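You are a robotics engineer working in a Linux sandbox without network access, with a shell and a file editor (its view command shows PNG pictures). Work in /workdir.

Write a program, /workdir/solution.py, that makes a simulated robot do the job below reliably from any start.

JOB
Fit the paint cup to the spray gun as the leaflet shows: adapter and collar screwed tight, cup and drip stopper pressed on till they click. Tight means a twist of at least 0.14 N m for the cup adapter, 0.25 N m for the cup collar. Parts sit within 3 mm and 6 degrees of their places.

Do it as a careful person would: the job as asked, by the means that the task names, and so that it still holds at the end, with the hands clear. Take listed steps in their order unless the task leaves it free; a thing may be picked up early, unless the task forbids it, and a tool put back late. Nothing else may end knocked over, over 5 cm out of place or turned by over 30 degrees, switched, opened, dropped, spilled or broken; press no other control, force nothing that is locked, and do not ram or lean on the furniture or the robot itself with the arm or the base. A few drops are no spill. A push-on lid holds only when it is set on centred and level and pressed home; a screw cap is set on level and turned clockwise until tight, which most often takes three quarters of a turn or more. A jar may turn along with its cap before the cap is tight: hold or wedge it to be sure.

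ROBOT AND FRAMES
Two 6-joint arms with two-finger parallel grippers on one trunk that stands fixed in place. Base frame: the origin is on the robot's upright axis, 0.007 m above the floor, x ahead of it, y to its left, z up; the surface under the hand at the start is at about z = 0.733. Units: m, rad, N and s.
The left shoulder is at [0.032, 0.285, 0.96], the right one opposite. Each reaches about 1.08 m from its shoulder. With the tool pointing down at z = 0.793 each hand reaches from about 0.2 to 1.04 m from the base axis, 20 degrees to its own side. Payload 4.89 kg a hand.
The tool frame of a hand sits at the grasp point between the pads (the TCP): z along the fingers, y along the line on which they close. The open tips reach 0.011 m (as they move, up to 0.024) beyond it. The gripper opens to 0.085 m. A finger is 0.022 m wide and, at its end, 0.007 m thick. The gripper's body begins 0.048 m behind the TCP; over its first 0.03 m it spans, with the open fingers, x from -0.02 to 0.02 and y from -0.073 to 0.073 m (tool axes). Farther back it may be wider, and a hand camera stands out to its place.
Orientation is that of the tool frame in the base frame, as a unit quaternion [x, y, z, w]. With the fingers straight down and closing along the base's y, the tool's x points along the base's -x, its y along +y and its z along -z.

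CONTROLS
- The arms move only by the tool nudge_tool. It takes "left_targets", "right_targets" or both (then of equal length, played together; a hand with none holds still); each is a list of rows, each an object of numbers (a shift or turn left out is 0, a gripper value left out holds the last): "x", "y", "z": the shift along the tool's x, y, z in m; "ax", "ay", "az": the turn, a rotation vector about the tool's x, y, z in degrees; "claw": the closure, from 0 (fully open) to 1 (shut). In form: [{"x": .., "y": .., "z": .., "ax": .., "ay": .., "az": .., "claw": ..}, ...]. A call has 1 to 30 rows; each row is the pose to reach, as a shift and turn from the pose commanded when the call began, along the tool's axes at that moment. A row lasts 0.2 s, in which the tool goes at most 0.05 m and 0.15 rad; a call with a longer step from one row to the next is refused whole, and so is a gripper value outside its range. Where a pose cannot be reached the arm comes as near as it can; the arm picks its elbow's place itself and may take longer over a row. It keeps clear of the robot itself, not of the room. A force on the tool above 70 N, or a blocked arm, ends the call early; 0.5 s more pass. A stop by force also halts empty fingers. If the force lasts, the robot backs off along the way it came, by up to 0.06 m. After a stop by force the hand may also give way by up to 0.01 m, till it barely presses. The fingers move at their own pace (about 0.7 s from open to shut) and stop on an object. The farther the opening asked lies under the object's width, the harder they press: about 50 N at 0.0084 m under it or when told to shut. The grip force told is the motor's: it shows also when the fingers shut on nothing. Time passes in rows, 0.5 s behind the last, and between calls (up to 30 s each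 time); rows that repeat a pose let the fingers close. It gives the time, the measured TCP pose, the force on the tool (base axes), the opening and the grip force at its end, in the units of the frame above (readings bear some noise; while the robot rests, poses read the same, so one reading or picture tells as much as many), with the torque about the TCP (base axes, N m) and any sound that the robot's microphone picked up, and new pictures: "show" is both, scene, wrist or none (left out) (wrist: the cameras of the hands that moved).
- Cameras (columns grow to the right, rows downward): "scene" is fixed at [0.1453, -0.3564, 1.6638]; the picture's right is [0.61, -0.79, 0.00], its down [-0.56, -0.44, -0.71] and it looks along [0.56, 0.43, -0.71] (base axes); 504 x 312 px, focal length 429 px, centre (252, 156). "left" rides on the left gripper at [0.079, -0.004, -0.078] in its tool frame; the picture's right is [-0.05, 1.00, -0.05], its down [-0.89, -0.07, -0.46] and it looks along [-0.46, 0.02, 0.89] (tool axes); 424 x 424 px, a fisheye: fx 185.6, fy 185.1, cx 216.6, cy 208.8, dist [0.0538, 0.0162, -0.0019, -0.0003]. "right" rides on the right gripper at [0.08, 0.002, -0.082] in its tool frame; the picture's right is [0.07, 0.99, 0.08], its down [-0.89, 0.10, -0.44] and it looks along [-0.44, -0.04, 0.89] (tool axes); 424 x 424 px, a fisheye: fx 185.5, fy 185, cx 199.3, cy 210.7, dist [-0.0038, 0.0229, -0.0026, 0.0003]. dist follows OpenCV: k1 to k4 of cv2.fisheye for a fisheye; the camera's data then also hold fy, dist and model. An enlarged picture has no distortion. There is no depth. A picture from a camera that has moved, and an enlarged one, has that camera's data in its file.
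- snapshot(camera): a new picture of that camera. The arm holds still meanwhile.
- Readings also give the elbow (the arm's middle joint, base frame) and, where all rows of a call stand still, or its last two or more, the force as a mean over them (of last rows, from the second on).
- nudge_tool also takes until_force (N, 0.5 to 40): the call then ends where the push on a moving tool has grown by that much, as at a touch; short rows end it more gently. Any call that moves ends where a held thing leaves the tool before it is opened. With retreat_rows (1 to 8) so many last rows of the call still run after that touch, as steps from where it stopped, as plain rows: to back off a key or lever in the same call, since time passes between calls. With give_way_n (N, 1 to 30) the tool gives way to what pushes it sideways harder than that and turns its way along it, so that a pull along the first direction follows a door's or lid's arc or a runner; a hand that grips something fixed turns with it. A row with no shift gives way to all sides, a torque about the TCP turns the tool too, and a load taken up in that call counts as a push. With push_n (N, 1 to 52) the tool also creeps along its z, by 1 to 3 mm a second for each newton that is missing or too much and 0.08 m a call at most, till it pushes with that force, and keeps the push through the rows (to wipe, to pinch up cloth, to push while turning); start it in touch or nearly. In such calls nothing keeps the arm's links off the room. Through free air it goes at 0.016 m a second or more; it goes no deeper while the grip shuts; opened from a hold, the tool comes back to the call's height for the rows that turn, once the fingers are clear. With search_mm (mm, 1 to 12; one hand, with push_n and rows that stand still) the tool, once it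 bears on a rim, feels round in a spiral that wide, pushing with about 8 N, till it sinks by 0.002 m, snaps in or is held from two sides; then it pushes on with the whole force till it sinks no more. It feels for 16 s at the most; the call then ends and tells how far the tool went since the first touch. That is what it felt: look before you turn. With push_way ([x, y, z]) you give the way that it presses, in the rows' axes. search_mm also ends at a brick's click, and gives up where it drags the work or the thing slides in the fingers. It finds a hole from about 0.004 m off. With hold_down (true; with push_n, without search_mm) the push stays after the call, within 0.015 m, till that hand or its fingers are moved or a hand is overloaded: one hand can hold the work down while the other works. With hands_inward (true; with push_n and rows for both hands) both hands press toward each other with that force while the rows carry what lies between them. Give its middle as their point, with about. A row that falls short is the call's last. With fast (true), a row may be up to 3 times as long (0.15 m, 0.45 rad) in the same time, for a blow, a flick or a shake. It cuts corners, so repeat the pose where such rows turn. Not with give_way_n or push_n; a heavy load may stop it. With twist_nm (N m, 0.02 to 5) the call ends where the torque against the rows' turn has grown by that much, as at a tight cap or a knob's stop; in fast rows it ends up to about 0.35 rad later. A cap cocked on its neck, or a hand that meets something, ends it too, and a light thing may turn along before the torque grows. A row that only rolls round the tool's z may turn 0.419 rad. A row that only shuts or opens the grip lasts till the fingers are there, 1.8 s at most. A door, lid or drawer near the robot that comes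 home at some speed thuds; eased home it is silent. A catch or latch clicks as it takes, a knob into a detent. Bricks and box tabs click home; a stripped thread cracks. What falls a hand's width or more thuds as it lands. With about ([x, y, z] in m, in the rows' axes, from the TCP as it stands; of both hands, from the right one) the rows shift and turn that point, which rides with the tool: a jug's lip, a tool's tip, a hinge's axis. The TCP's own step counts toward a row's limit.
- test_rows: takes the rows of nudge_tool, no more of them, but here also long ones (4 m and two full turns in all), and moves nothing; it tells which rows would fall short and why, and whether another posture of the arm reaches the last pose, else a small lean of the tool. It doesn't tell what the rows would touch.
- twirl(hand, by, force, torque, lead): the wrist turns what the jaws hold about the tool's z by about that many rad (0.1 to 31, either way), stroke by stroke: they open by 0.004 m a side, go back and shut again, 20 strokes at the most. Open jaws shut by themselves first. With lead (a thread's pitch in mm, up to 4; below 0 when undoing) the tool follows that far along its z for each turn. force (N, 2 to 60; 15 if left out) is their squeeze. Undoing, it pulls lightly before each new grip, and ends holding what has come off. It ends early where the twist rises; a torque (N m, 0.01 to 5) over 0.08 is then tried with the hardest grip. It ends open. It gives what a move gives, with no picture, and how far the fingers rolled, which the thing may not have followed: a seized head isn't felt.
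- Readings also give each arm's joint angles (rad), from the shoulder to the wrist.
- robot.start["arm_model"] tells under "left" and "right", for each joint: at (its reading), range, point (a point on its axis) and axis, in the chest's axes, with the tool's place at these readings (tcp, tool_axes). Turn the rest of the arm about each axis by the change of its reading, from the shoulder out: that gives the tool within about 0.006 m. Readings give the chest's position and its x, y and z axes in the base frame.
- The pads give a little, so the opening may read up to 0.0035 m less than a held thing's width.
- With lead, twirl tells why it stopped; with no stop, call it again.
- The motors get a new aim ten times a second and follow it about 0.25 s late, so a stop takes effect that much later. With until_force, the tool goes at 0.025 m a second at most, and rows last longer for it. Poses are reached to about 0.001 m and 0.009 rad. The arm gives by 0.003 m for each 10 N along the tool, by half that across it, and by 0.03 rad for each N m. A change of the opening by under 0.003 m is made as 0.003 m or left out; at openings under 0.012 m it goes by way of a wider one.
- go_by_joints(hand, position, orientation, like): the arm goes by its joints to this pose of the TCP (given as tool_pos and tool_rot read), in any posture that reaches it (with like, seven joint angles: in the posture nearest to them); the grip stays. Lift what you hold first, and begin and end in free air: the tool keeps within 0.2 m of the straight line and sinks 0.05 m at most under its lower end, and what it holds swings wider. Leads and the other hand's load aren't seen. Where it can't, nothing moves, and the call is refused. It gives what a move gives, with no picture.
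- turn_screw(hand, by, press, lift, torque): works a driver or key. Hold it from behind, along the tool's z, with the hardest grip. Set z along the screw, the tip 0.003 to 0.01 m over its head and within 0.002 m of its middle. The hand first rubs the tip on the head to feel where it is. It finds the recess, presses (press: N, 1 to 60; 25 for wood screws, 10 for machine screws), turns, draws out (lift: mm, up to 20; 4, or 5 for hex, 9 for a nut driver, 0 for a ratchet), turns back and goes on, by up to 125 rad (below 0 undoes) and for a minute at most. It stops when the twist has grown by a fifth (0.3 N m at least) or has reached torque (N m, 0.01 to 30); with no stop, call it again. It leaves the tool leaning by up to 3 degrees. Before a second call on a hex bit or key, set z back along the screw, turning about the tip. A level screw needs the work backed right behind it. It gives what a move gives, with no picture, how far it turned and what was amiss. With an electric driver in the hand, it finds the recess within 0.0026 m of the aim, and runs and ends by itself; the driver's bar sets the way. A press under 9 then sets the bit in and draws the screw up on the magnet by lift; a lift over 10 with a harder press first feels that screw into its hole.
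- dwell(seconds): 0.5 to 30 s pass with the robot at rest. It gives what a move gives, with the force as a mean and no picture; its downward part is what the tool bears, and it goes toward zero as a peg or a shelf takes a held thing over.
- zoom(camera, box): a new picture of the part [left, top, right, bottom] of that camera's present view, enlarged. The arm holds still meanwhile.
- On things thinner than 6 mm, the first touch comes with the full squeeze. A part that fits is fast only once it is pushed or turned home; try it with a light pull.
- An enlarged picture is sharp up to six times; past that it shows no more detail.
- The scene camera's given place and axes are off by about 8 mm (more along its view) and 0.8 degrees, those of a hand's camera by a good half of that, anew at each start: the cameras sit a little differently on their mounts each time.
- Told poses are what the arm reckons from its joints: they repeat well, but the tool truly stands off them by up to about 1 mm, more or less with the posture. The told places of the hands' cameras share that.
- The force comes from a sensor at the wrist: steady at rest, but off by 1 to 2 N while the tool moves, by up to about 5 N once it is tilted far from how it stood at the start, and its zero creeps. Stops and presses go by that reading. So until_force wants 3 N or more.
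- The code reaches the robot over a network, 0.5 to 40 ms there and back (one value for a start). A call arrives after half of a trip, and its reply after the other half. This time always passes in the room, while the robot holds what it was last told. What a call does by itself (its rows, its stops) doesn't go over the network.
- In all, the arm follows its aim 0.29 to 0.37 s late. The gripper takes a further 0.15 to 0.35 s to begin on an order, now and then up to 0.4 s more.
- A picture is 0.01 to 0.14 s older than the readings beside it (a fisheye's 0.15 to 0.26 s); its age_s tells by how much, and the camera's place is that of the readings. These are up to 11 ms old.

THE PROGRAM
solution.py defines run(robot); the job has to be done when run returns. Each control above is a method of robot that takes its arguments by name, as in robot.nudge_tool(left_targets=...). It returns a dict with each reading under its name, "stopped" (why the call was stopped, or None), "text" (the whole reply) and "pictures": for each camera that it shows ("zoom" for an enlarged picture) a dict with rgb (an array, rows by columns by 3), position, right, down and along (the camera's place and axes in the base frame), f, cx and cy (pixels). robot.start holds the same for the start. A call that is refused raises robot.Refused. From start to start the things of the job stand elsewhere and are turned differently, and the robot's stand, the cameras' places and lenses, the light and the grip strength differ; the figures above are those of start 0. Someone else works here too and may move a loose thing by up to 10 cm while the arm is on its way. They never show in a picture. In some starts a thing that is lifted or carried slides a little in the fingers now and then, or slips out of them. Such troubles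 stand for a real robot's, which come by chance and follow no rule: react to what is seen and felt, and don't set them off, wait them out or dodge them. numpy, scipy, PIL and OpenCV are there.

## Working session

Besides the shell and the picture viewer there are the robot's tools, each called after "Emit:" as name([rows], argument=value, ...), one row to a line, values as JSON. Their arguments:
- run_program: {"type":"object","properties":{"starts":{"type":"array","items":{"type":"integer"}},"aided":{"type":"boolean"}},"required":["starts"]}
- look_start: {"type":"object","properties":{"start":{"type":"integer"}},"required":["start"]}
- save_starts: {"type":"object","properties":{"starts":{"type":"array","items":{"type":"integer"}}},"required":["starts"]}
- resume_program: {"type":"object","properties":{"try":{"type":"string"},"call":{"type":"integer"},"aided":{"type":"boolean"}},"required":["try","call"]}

Start 0 reads:
time: 0.0
left_tool_pos: [0.5282, 0.1867, 1.0905]
left_tool_rot: [0.0, 1.0, 0.0, 0.0]
left_ft_force: [0.0, 0.0, 0.0]
left_torque: [0.0, 0.0, 0.0]
left_finger_gap: 0.0853
left_grasp_force: 0.0
left_joint angles: [0.202, 0.04, 0.0, 1.663, 1.703, 1.571, 0.202]
left_elbow: [0.076, 0.4099, 1.3849]
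right_tool_pos: [0.6583, -0.3172, 1.0926]
right_tool_rot: [0.001, 1.0, -0.001, 0.0]
right_ft_force: [0.0, 0.0, 0.0]
right_torque: [0.0, 0.0, 0.0]
right_finger_gap: 0.0853
right_grasp_force: 0.1
right_joint angles: [-0.052, 0.243, 0.0, 1.424, 1.667, 1.573, -0.051]
right_elbow: [0.1619, -0.4179, 1.3728]
chest position: [0.0, 0.0001, 0.9599]
chest axes: [[1.0, -0.0001, 0.0], [0.0001, 1.0, 0.0], [0.0, 0.0, 1.0]]
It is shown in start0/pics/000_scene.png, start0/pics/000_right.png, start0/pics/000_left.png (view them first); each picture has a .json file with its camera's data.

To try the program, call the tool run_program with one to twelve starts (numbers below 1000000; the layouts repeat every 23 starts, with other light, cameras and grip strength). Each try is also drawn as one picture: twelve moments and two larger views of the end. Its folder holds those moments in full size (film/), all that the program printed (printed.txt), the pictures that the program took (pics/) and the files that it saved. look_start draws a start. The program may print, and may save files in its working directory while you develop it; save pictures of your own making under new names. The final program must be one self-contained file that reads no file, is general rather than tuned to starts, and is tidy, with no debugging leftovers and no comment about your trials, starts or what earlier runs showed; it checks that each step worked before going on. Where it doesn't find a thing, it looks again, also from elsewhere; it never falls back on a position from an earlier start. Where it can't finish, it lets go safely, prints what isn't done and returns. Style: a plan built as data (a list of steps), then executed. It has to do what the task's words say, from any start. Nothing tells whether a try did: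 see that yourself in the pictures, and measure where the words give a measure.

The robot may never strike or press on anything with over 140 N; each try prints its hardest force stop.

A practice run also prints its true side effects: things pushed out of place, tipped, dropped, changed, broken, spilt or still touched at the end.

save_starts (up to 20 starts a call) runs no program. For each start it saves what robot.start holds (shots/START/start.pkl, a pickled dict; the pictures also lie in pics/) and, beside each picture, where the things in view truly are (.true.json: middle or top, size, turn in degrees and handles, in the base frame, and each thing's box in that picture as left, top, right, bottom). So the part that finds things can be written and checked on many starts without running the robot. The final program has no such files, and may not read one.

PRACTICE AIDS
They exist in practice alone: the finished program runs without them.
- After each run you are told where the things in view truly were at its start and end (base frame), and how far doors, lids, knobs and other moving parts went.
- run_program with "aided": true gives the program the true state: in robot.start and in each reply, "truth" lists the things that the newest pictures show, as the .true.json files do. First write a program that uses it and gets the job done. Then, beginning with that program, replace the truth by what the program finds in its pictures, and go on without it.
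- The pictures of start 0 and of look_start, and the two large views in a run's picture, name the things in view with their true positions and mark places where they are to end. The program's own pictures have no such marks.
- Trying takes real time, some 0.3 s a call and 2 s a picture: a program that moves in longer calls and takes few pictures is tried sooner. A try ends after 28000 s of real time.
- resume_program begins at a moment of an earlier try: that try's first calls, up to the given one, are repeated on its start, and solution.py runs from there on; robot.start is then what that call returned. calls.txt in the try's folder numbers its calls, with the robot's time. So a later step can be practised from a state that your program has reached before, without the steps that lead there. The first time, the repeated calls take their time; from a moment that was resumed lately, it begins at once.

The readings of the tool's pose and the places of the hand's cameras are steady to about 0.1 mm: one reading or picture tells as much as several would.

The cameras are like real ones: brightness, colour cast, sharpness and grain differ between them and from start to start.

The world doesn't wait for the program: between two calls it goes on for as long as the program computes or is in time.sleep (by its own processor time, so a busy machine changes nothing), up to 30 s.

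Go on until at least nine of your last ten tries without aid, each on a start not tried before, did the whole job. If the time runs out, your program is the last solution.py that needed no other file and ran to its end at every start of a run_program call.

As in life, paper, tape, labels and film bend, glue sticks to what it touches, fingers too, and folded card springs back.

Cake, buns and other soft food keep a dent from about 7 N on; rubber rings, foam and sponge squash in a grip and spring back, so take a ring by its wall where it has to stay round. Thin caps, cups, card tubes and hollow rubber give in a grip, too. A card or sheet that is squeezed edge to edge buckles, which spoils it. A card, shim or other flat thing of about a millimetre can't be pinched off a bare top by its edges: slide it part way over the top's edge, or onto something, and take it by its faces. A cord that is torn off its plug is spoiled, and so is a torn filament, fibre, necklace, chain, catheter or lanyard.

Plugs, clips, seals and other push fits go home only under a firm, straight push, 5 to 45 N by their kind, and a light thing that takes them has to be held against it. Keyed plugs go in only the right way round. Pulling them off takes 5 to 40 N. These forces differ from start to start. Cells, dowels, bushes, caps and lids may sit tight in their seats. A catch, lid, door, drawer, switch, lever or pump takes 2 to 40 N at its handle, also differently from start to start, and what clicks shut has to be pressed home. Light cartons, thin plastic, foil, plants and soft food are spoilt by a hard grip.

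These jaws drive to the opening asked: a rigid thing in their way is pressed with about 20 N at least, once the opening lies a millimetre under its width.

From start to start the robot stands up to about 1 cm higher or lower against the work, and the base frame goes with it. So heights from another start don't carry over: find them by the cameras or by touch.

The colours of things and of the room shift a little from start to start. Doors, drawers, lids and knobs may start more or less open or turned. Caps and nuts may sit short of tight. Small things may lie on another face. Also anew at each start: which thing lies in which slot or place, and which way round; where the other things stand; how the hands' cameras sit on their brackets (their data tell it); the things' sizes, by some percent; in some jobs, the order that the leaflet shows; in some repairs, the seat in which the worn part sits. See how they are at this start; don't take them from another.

```bash
cd /workdir; ls -laR . | head -50; for f in start0/pics/*.json; do echo $f; cat $f; echo; done; nproc; free -g; python3 -V; pip list 2>/dev/null
```

```text
.:
total 16
drwxr-xr-x  4 agent agent 4096 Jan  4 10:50 .
drwxr-xr-x 22 root  root  4096 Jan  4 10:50 ..
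drwxr-xr-x  2 agent agent 4096 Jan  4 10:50 pics
drwxr-xr-x  3 agent agent 4096 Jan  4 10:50 start0

./pics:
total 8
drwxr-xr-x 2 agent agent 4096 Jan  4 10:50 .
drwxr-xr-x 4 agent agent 4096 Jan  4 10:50 ..

./start0:
total 12
drwxr-xr-x 3 agent agent 4096 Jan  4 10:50 .
drwxr-xr-x 4 agent agent 4096 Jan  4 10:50 ..
drwxr-xr-x 2 agent agent 4096 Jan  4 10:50 pics

./start0/pics:
total 708
drwxr-xr-x 2 agent agent   4096 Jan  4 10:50 .
drwxr-xr-x 3 agent agent   4096 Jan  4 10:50 ..
-rw-r--r-- 1 agent agent    271 Jan  1  1970 000_left.json
-rw-r--r-- 1 agent agent 229428 Jan  1  1970 000_left.png
-rw-r--r-- 1 agent agent    273 Jan  1  1970 000_right.json
-rw-r--r-- 1 agent agent 244771 Jan  1  1970 000_right.png
-rw-r--r-- 1 agent agent    199 Jan  1  1970 000_scene.json
-rw-r--r-- 1 agent agent 221708 Jan  1  1970 000_scene.png
start0/pics/000_left.json
{"position": [0.4495, 0.1826, 1.1685], "right": [0.054, 0.9972, 0.0526], "down": [0.8866, -0.072, 0.4569], "along": [0.4594, 0.022, -0.888], "f": 185.6, "cx": 216.6, "cy": 208.8, "fy": 185.1, "dist": [0.0538, 0.0162, -0.0019, -0.0003], "model": "fisheye", "age_s": 0.196}
start0/pics/000_right.json
{"position": [0.5782, -0.3145, 1.1752], "right": [-0.0708, 0.9941, -0.0823], "down": [0.8924, 0.1, 0.44], "along": [0.4457, -0.0422, -0.8942], "f": 185.5, "cx": 199.3, "cy": 210.7, "fy": 185.0, "dist": [-0.0038, 0.0229, -0.0026, 0.0003], "model": "fisheye", "age_s": 0.216}
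start0/pics/000_scene.json
{"position": [0.1453, -0.3564, 1.6638], "right": [0.6146, -0.7888, 0.0], "down": [-0.5591, -0.4356, -0.7055], "along": [0.5565, 0.4336, -0.7087], "f": 428.6, "cx": 252.0, "cy": 156.0, "age_s": 0.096}
2
               total        used        free      shared  buff/cache   available
Mem:               3           0           3           0           0           3
Swap:              0           0           0
Python 3.13.15
```

View /workdir/start0/pics/000_scene.png

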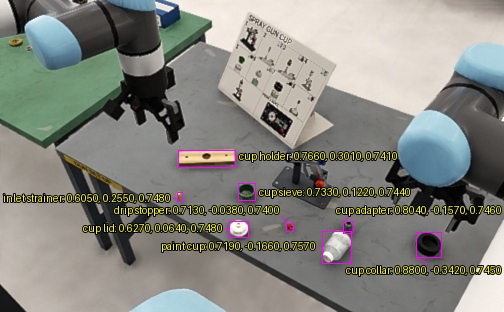

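View /workdir/start0/pics/000_right.png

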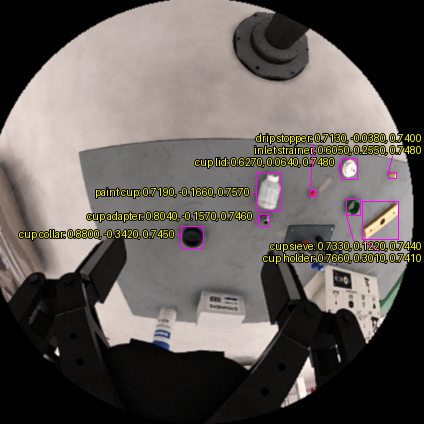

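View /workdir/start0/pics/000_left.png

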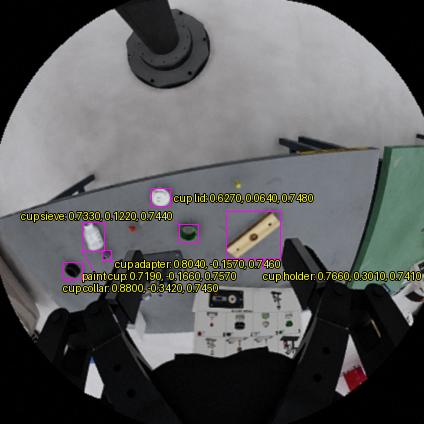

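```bash
cd /workdir; cat > solution.py <<'EOF'
def run(robot):
    print({k:v for k,v in robot.start.items() if k not in ('pictures',)})
    for box in ([215,5,345,150],[230,10,300,80],[275,40,345,110],[215,50,285,120],[250,85,320,155],[265,140,345,220],[170,130,260,240],[300,200,380,280],[220,170,310,260],[400,210,460,270]):
        r=robot.zoom(camera="scene",box=box)
        print(r['text'])
        print({k:(v if k!='rgb' else v.shape) for k,v in r['pictures']['zoom'].items()})
EOF
python3 -c "import numpy, scipy, cv2, PIL; print(numpy.__version__, scipy.__version__, cv2.__version__, PIL.__version__)"; python3 -c "import matplotlib" ; python3 -c "import torch"; python3 -c "import sklearn"; python3 -c "import numba"; which gcc cc g++
```

```text
2.3.5 1.16.1 4.12.0 12.3.0Traceback (most recent call last):
  File "<string>", line 1, in <module>
    import matplotlib
ModuleNotFoundError: No module named 'matplotlib'
Traceback (most recent call last):
  File "<string>", line 1, in <module>
    import torch
ModuleNotFoundError: No module named 'torch'
Traceback (most recent call last):
  File "<string>", line 1, in <module>
    import sklearn
ModuleNotFoundError: No module named 'sklearn'
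Traceback (most recent call last):
  File "<string>", line 1, in <module>
    import numba
ModuleNotFoundError: No module named 'numba'
which: no gcc in (/usr/local/sbin:/usr/local/bin:/usr/sbin:/usr/bin:/sbin:/bin)
which: no cc in (/usr/local/sbin:/usr/local/bin:/usr/sbin:/usr/bin:/sbin:/bin)
which: no g++ in (/usr/local/sbin:/usr/local/bin:/usr/sbin:/usr/bin:/sbin:/bin)
```

Emit:
run_program(starts=[0], aided=true)

```text
start 0: the program ran to its end; ended at 0 s after 10 calls; force stops 0; side effects: none; picture: runs/001_start0/film.png
truly, at the start (base frame, m): inlet strainer middle [0.605, 0.255, 0.748], turned -6.0 degrees; cup sieve middle [0.733, 0.122, 0.744], turned -141.0 degrees; cup lid middle [0.627, 0.064, 0.748], turned 128.0 degrees; cup adapter middle [0.804, -0.157, 0.746], turned 171.0 degrees; paint cup middle [0.719, -0.166, 0.757], turned -2.0 degrees; cup collar middle [0.88, -0.342, 0.745], turned -22.0 degrees; drip stopper middle [0.713, -0.038, 0.74], turned -125.0 degrees; cup holder middle [0.766, 0.301, 0.741], turned -49.0 degrees
truly, at the end (base frame, m): inlet strainer middle [0.605, 0.255, 0.748], turned -6.0 degrees; cup sieve middle [0.733, 0.122, 0.744], turned -141.0 degrees; cup lid middle [0.627, 0.064, 0.748], turned 128.0 degrees; cup adapter middle [0.804, -0.157, 0.746], turned 171.0 degrees; paint cup middle [0.719, -0.166, 0.757], turned -2.0 degrees; cup collar middle [0.88, -0.342, 0.745], turned -22.0 degrees; drip stopper middle [0.713, -0.038, 0.74], turned -125.0 degrees; cup holder middle [0.766, 0.301, 0.741], turned -49.0 degrees
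, 'cy': 650.7, 'age_s': 0.069, 'rgb': (312, 504, 3)}
4.46 times; it has an f, cx and cy of its own
{'position': array([ 0.1453, -0.3564,  1.6638]), 'right': array([ 0.6146, -0.7888,  0.    ]), 'down': array([-0.5591, -0.4356, -0.7055]), 'along': array([ 0.5565,  0.4336, -0.7087]), 'f': 1910.4, 'cx': -6.5, 'cy': 517.0, 'age_s': 0.089, 'rgb': (312, 504, 3)}
4.46 times; it has an f, cx and cy of its own
{'position': array([ 0.1453, -0.3564,  1.6638]), 'right': array([ 0.6146, -0.7888,  0.    ]), 'down': array([-0.5591, -0.4356, -0.7055]), 'along': array([ 0.5565,  0.4336, -0.7087]), 'f': 1910.4, 'cx': 260.9, 'cy': 472.5, 'age_s': 0.089, 'rgb': (312, 504, 3)}
4.46 times; it has an f, cx and cy of its own
{'position': array([ 0.1453, -0.3564,  1.6638]), 'right': array([ 0.6146, -0.7888,  0.    ]), 'down': array([-0.5591, -0.4356, -0.7055]), 'along': array([ 0.5565,  0.4336, -0.7087]), 'f': 1910.4, 'cx': 104.9, 'cy': 316.5, 'age_s': 0.076, 'rgb': (312, 504, 3)}
3.90 times; it has an f, cx and cy of its own
{'position': array([ 0.1453, -0.3564,  1.6638]), 'right': array([ 0.6146, -0.7888,  0.    ]), 'down': array([-0.5591, -0.4356, -0.7055]), 'along': array([ 0.5565,  0.4336, -0.7087]), 'f': 1671.6, 'cx': 45.3, 'cy': 62.4, 'age_s': 0.086, 'rgb': (312, 504, 3)}
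2.84 times; it has an f, cx and cy of its own
{'position': array([ 0.1453, -0.3564,  1.6638]), 'right': array([ 0.6146, -0.7888,  0.    ]), 'down': array([-0.5591, -0.4356, -0.7055]), 'along': array([ 0.5565,  0.4336, -0.7087]), 'f': 1215.7, 'cx': 356.9, 'cy': 73.7, 'age_s': 0.072, 'rgb': (312, 504, 3)}
3.90 times; it has an f, cx and cy of its own
{'position': array([ 0.1453, -0.3564,  1.6638]), 'right': array([ 0.6146, -0.7888,  0.    ]), 'down': array([-0.5591, -0.4356, -0.7055]), 'along': array([ 0.5565,  0.4336, -0.7087]), 'f': 1671.6, 'cx': -91.2, 'cy': -171.6, 'age_s': 0.082, 'rgb': (312, 504, 3)}
3.47 times; it has an f, cx and cy of its own
{'position': array([ 0.1453, -0.3564,  1.6638]), 'right': array([ 0.6146, -0.7888,  0.    ]), 'down': array([-0.5591, -0.4356, -0.7055]), 'along': array([ 0.5565,  0.4336, -0.7087]), 'f': 1485.8, 'cx': 206.9, 'cy': -48.5, 'age_s': 0.092, 'rgb': (312, 504, 3)}
5.20 times; it has an f, cx and cy of its own
{'position': array([ 0.1453, -0.3564,  1.6638]), 'right': array([ 0.6146, -0.7888,  0.    ]), 'down': array([-0.5591, -0.4356, -0.7055]), 'along': array([ 0.5565,  0.4336, -0.7087]), 'f': 2228.8, 'cx': -673.6, 'cy': -280.8, 'age_s': 0.069, 'rgb': (312, 504, 3)}
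```

Emit:
save_starts(starts=[0,1,2,3,4,5,6,7,8,9,10,11,12,13,14,15,16,17,18,19])

```text
shots/0: start.pkl, pics/000_scene.true.json, pics/000_right.true.json, pics/000_left.true.json
shots/1: start.pkl, pics/000_scene.true.json, pics/000_right.true.json, pics/000_left.true.json
shots/2: start.pkl, pics/000_scene.true.json, pics/000_right.true.json, pics/000_left.true.json
shots/3: start.pkl, pics/000_scene.true.json, pics/000_right.true.json, pics/000_left.true.json
shots/4: start.pkl, pics/000_scene.true.json, pics/000_right.true.json, pics/000_left.true.json
shots/5: start.pkl, pics/000_scene.true.json, pics/000_right.true.json, pics/000_left.true.json
shots/6: start.pkl, pics/000_scene.true.json, pics/000_right.true.json, pics/000_left.true.json
shots/7: start.pkl, pics/000_scene.true.json, pics/000_right.true.json, pics/000_left.true.json
shots/8: start.pkl, pics/000_scene.true.json, pics/000_right.true.json, pics/000_left.true.json
shots/9: start.pkl, pics/000_scene.true.json, pics/000_right.true.json, pics/000_left.true.json
shots/10: start.pkl, pics/000_scene.true.json, pics/000_right.true.json, pics/000_left.true.json
shots/11: start.pkl, pics/000_scene.true.json, pics/000_right.true.json, pics/000_left.true.json
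shots/12: start.pkl, pics/000_scene.true.json, pics/000_right.true.json, pics/000_left.true.json
shots/13: start.pkl, pics/000_scene.true.json, pics/000_right.true.json, pics/000_left.true.json
shots/14: start.pkl, pics/000_scene.true.json, pics/000_right.true.json, pics/000_left.true.json
shots/15: start.pkl, pics/000_scene.true.json, pics/000_right.true.json, pics/000_left.true.json
shots/16: start.pkl, pics/000_scene.true.json, pics/000_right.true.json, pics/000_left.true.json
shots/17: start.pkl, pics/000_scene.true.json, pics/000_right.true.json, pics/000_left.true.json
shots/18: start.pkl, pics/000_scene.true.json, pics/000_right.true.json, pics/000_left.true.json
shots/19: start.pkl, 
```

```bash
cd /workdir; ls -R runs/001_start0; head -c 6000 runs/001_start0/printed.txt; echo; cat shots/0/pics/000_scene.true.json; ls shots/19/pics
```

```text
runs/001_start0:
calls.txt
film
film.png
pics
printed.txt
solution.py

runs/001_start0/film:
00_0s.png
01_0s.png
02_0s.png
03_0s.png
04_0s.png
05_0s.png
06_0s.png
07_0s.png
08_0s.png
09_0s.png
10_0s.png
11_0s.png

runs/001_start0/pics:
000_left.json
000_left.png
000_right.json
000_right.png
000_scene.json
000_scene.png
001_zoom.json
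001_zoom.png
002_zoom.json
002_zoom.png
003_zoom.json
003_zoom.png
004_zoom.json
004_zoom.png
005_zoom.json
005_zoom.png
006_zoom.json
006_zoom.png
007_zoom.json
007_zoom.png
008_zoom.json
008_zoom.png
009_zoom.json
009_zoom.png
010_zoom.json
010_zoom.png
{'stopped': None, 'text': 'time: 0.0\nleft_tool_pos: [0.5282, 0.1867, 1.0905]\nleft_tool_rot: [0.0, 1.0, 0.0, 0.0]\nleft_ft_force: [0.0, 0.0, 0.0]\nleft_torque: [0.0, 0.0, 0.0]\nleft_finger_gap: 0.0853\nleft_grasp_force: 0.0\nleft_joint angles: [0.202, 0.04, 0.0, 1.663, 1.703, 1.571, 0.202]\nleft_elbow: [0.076, 0.4099, 1.3849]\nright_tool_pos: [0.6583, -0.3172, 1.0926]\nright_tool_rot: [0.001, 1.0, -0.001, 0.0]\nright_ft_force: [0.0, 0.0, 0.0]\nright_torque: [0.0, 0.0, 0.0]\nright_finger_gap: 0.0853\nright_grasp_force: 0.1\nright_joint angles: [-0.052, 0.243, 0.0, 1.424, 1.667, 1.573, -0.051]\nright_elbow: [0.1619, -0.4179, 1.3728]\nchest position: [0.0, 0.0001, 0.9599]\nchest axes: [[1.0, -0.0001, 0.0], [0.0001, 1.0, 0.0], [0.0, 0.0, 1.0]]', 'time': 0.0, 'left_tool_pos': [0.5282, 0.1867, 1.0905], 'left_tool_rot': [0.0, 1.0, 0.0, 0.0], 'left_ft_force': [0.0, 0.0, 0.0], 'left_torque': [0.0, 0.0, 0.0], 'left_finger_gap': 0.0853, 'left_grasp_force': 0.0, 'left_joint angles': [0.202, 0.04, 0.0, 1.663, 1.703, 1.571, 0.202], 'left_elbow': [0.076, 0.4099, 1.3849], 'right_tool_pos': [0.6583, -0.3172, 1.0926], 'right_tool_rot': [0.001, 1.0, -0.001, 0.0], 'right_ft_force': [0.0, 0.0, 0.0], 'right_torque': [0.0, 0.0, 0.0], 'right_finger_gap': 0.0853, 'right_grasp_force': 0.1, 'right_joint angles': [-0.052, 0.243, 0.0, 1.424, 1.667, 1.573, -0.051], 'right_elbow': [0.1619, -0.4179, 1.3728], 'chest position': [0.0, 0.0001, 0.9599], 'chest axes': [[1.0, -0.0001, 0.0], [0.0001, 1.0, 0.0], [0.0, 0.0, 1.0]], 'truth': [{'name': 'inlet strainer',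 'centre': [0.605, 0.255, 0.748], 'size': [0.011, 0.011, 0.031], 'yaw': -6.0, 'tilt': 0, 'foot_top_z': [0.733, 0.764]}, {'name': 'cup sieve', 'centre': [0.733, 0.122, 0.744], 'size': [0.048, 0.048, 0.023], 'yaw': -141.0, 'tilt': 0, 'foot_top_z': [0.733, 0.756]}, {'name': 'cup lid', 'centre': [0.627, 0.064, 0.748], 'size': [0.048, 0.048, 0.03], 'yaw': 128.0, 'tilt': 0, 'foot_top_z': [0.733, 0.763]}, {'name': 'cup adapter', 'centre': [0.804, -0.157, 0.746], 'size': [0.023, 0.023, 0.027], 'yaw': 171.0, 'tilt': 0, 'foot_top_z': [0.733, 0.76]}, {'name': 'paint cup', 'centre': [0.719, -0.166, 0.757], 'size': [0.048, 0.048, 0.075], 'yaw': -2.0, 'tilt': 90, 'foot_top_z': [0.733, 0.781]}, {'name': 'cup collar', 'centre': [0.88, -0.342, 0.745], 'size': [0.056, 0.056, 0.025], 'yaw': -22.0, 'tilt': 0, 'foot_top_z': [0.733, 0.758]}, {'name': 'drip stopper', 'centre': [0.713, -0.038, 0.74], 'size': [0.015, 0.015, 0.019], 'yaw': -125.0, 'tilt': 90, 'foot_top_z': [0.733, 0.748]}, {'name': 'cup holder', 'centre': [0.766, 0.301, 0.741], 'size': [0.167, 0.049, 0.016], 'yaw': -49.0, 'tilt': 0, 'foot_top_z': [0.733, 0.749]}], 'arm_model': {'left': {'at': [0.20316, 0.04067, 0.0, 1.66295, 1.70327, 1.57027, 0.20316], 'range': [[-2.96706, 2.96706], [-1.65806, 1.95477], [0.0, 0.0], [0.03491, 2.86234], [-1.15192, 4.76475], [-2.96706, 2.96706], [-3.05433, 3.05433]], 'point': [[0.06, 0.42, 0.0], [0.0322, 0.2848, 0.0], [0.0322, 0.2848, 0.0], [0.0755, 0.4097, 0.4246], [0.4561, 0.3313, 0.3727], [0.4305, 0.2069, 0.3727], [0.5284, 0.1867, 0.2727]], 'axis': [[0.0, 0.0, -1.0], [0.2017, 0.9794, 0.0], [0.0, 0.0, 0.0], [0.2017, 0.9794, 0.0], [-0.2017, -0.9794, 0.0], [0.9794, -0.2017, -0.0003], [0.0004, 0.0004, 1.0]], 'slides': [False, False, False, False, False, False, False], 'tcp': [0.5283, 0.1866, 0.1307],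 'tool_axes': [[-1.0, -0.0001, 0.0004], [-0.0001, 1.0, -0.0004], [-0.0004, -0.0004, -1.0]]}, 'right': {'at': [-0.05166, 0.24312, 0.0, 1.42419, 1.66661, 1.57219, -0.05079], 'range': [[-2.96706, 2.96706], [-1.65806, 1.95477], [0.0, 0.0], [0.03491, 2.86234], [-1.15192, 4.76475], [-2.96706, 2.96706], [-3.05433, 3.05433]], 'point': [[0.06, -0.42, 0.0], [0.0671, -0.2822, 0.0], [0.0671, -0.2822, 0.0], [0.1625, -0.4183, 0.4125], [0.5522, -0.4384, 0.3747], [0.5587, -0.3116, 0.3747], [0.6585, -0.3169, 0.2747]], 'axis': [[0.0, 0.0, 1.0], [0.0516, 0.9987, 0.0], [0.0, 0.0, 0.0], [0.0516, 0.9987, 0.0], [-0.0516, -0.9987, 0.0], [-0.9987, 0.0516, 0.0007], [-0.0007, -0.0013, -1.0]], 'slides': [False, False, False, False, False, False, False], 'tcp': [0.6584, -0.3171, 0.1326], 'tool_axes': [[-1.0, 0.0009, 0.0007], [0.0009, 1.0, -0.0013], [-0.0007, -0.0013, -1.0]]}}}
2.15 times; it has an f, cx and cy of its own
{'position': array([ 0.1453, -0.3564,  1.6638]), 'right': array([ 0.6146, -0.7888,  0.    ]), 'down': array([-0.5591, -0.4356, -0.7055]), 'along': array([ 0.5565,  0.4336, -0.7087]), 'f': 922.2, 'cx': 191.8, 'cy': 324.9, 'age_s': 0.082, 'rgb': (312, 504, 3)}
4.46 times; it has an f, cx and cy of its own
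{'position': array([ 0.1453, -0.3564,  1.6638]), 'right': array([ 0.6146, -0.7888,  0.    ]), 'down': array([-0.5591, -0.4356, -0.7055]), 'along': array([ 0.5565,  0.4336, -0.7087]), 'f': 1910.4, 'cx': 194.1, 'cy': 650.7, 'age_s': 0.069, 'rgb': (312, 504, 3)}
4.46 times; it has an f, cx and cy of its own
{'position': array([ 0.1453, -0.3564,  1.6638]), 'right': array([ 0.6146, -0.7888,  0.    ]), 'down': array([-0.5591, -0.4356, -0.7055]), 'along': array([ 0.5565,  0.4336, -0.7087]), 'f': 1910.4, 'cx': -6.5, 'cy': 517.0, 'age_s': 0.089, 'rgb': (312, 504, 3)}
4.46 times; it has an f, cx and cy of its own
{'position': array([ 0.1453, -0.3564,  1.6638]), 'right': array([ 0.6146, -0.7888,  0.    ]), 'down': array([-0.5591, -0.4356, -0.7055]), 'along': array([ 0.5565,  0.4336, -0.7087]), 'f': 1910.4, 'cx': 260.9, 'cy': 472.5, 'age_s': 0.089, 'rgb': (312, 504, 3)}
4.46 times; it has an f, cx and cy of its own
{'position': array([ 0.1453, -0.3564,  1.6638]), 'right': array([ 0.6146, -0.7888,  0.    ]), 'down': array([-0.5591, -0.4356, -0.7055]), 'along': array([ 0.5565,  0.4336, -0.7087]), 'f': 1910.4, 'cx': 104.9, 'cy': 316.5, 'age_s': 0.076, 'rgb': (312, 504, 3)}
3.90 times; it has an f, cx and cy of its own
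{'position': array([ 0.1453, -0.3564,  1.6638]), 'right': array([ 0.6146, -0.7888,  0.    ]), 'down': array([-0.5591, -0.4356, -0.7055]), 'along': array([ 0.5565,  0.4336, -0.7087]), 'f': 1671.6, 'cx': 45.3, 'cy'
{"time_s": 0.0, "things": [{"name": "inlet strainer", "centre": [0.605, 0.255, 0.748], "size": [0.011, 0.011, 0.031], "yaw": -6.0, "tilt": 0, "foot_top_z": [0.733, 0.764], "box": [177, 192, 182, 201]}, {"name": "cup sieve", "centre": [0.733, 0.122, 0.744], "size": [0.048, 0.048, 0.023], "yaw": -141.0, "tilt": 0, "foot_top_z": [0.733, 0.756], "box": [238, 183, 255, 200]}, {"name": "cup lid", "centre": [0.627, 0.064, 0.748], "size": [0.048, 0.048, 0.03], "yaw": 128.0, "tilt": 0, "foot_top_z": [0.733, 0.763], "box": [229, 221, 248, 237]}, {"name": "cup adapter", "centre": [0.804, -0.157, 0.746], "size": [0.023, 0.023, 0.027], "yaw": 171.0, "tilt": 0, "foot_top_z": [0.733, 0.76], "box": [343, 221, 353, 233]}, {"name": "paint cup", "centre": [0.719, -0.166, 0.757], "size": [0.048, 0.048, 0.075], "yaw": -2.0, "tilt": 90, "foot_top_z": [0.733, 0.781], "box": [322, 231, 351, 263]}, {"name": "cup collar", "centre": [0.88, -0.342, 0.745], "size": [0.056, 0.056, 0.025], "yaw": -22.0, "tilt": 0, "foot_top_z": [0.733, 0.758], "box": [416, 232, 441, 257]}, {"name": "drip stopper", "centre": [0.713, -0.038, 0.74], "size": [0.015, 0.015, 0.019], "yaw": -125.0, "tilt": 90, "foot_top_z": [0.733, 0.748], "box": [286, 223, 293, 231]}, {"name": "cup holder", "centre": [0.766, 0.301, 0.741], "size": [0.167, 0.049, 0.016], "yaw": -49.0, "tilt": 0, "foot_top_z": [0.733, 0.749], "box": [178, 150, 235, 167]}]}000_left.json
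000_left.png
000_right.json
000_right.png
000_scene.json
000_scene.png
```

View /workdir/runs/001_start0/film.png

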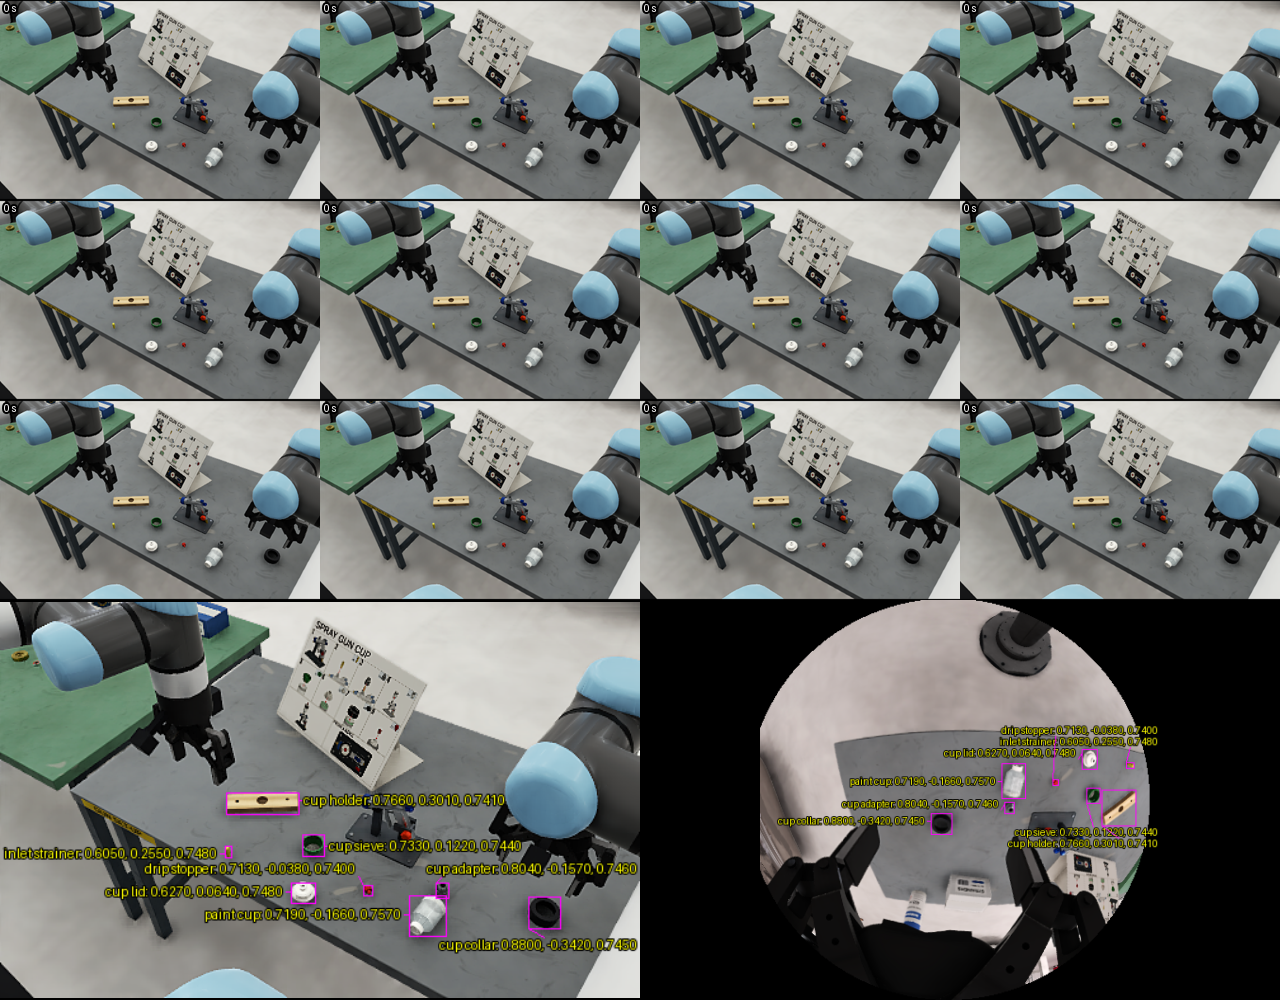

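```bash
cd /workdir; mkdir -p tmp; cat > mont.py <<'EOF'
import sys, cv2, numpy as np
def mont(ims, cols, scale=1.0, labels=None):
    ims=[cv2.resize(i,None,fx=scale,fy=scale,interpolation=cv2.INTER_CUBIC if scale>1 else cv2.INTER_AREA) for i in ims]
    h=max(i.shape[0] for i in ims); w=max(i.shape[1] for i in ims)
    rows=(len(ims)+cols-1)//cols
    M=np.zeros((rows*h,cols*w,3),np.uint8)
    for k,i in enumerate(ims):
        if i.ndim==2: i=cv2.cvtColor(i,cv2.COLOR_GRAY2BGR)
        r,c=divmod(k,cols); M[r*h:r*h+i.shape[0],c*w:c*w+i.shape[1]]=i
        if labels: cv2.putText(M,str(labels[k]),(c*w+3,r*h+12),0,0.42,(0,255,255),1,cv2.LINE_AA)
    return M
if __name__=="__main__":
    out,cols,scale=sys.argv[1],int(sys.argv[2]),float(sys.argv[3])
    fs=sys.argv[4:]
    cv2.imwrite(out,mont([cv2.imread(f) for f in fs],cols,scale,[f.replace('runs/','').replace('pics/','').replace('.png','') for f in fs]))
EOF
python3 mont.py tmp/a.png 2 1.6 runs/001_start0/pics/00[2-5]_zoom.png;python3 mont.py tmp/b.png 2 1.6 runs/001_start0/pics/00[16789]_zoom.png runs/001_start0/pics/010_zoom.png; python3 mont.py tmp/c.png 4 0.95 $(for i in $(seq 0 19); do echo shots/$i/pics/000_scene.png; done)
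```

```text
(no output)
```

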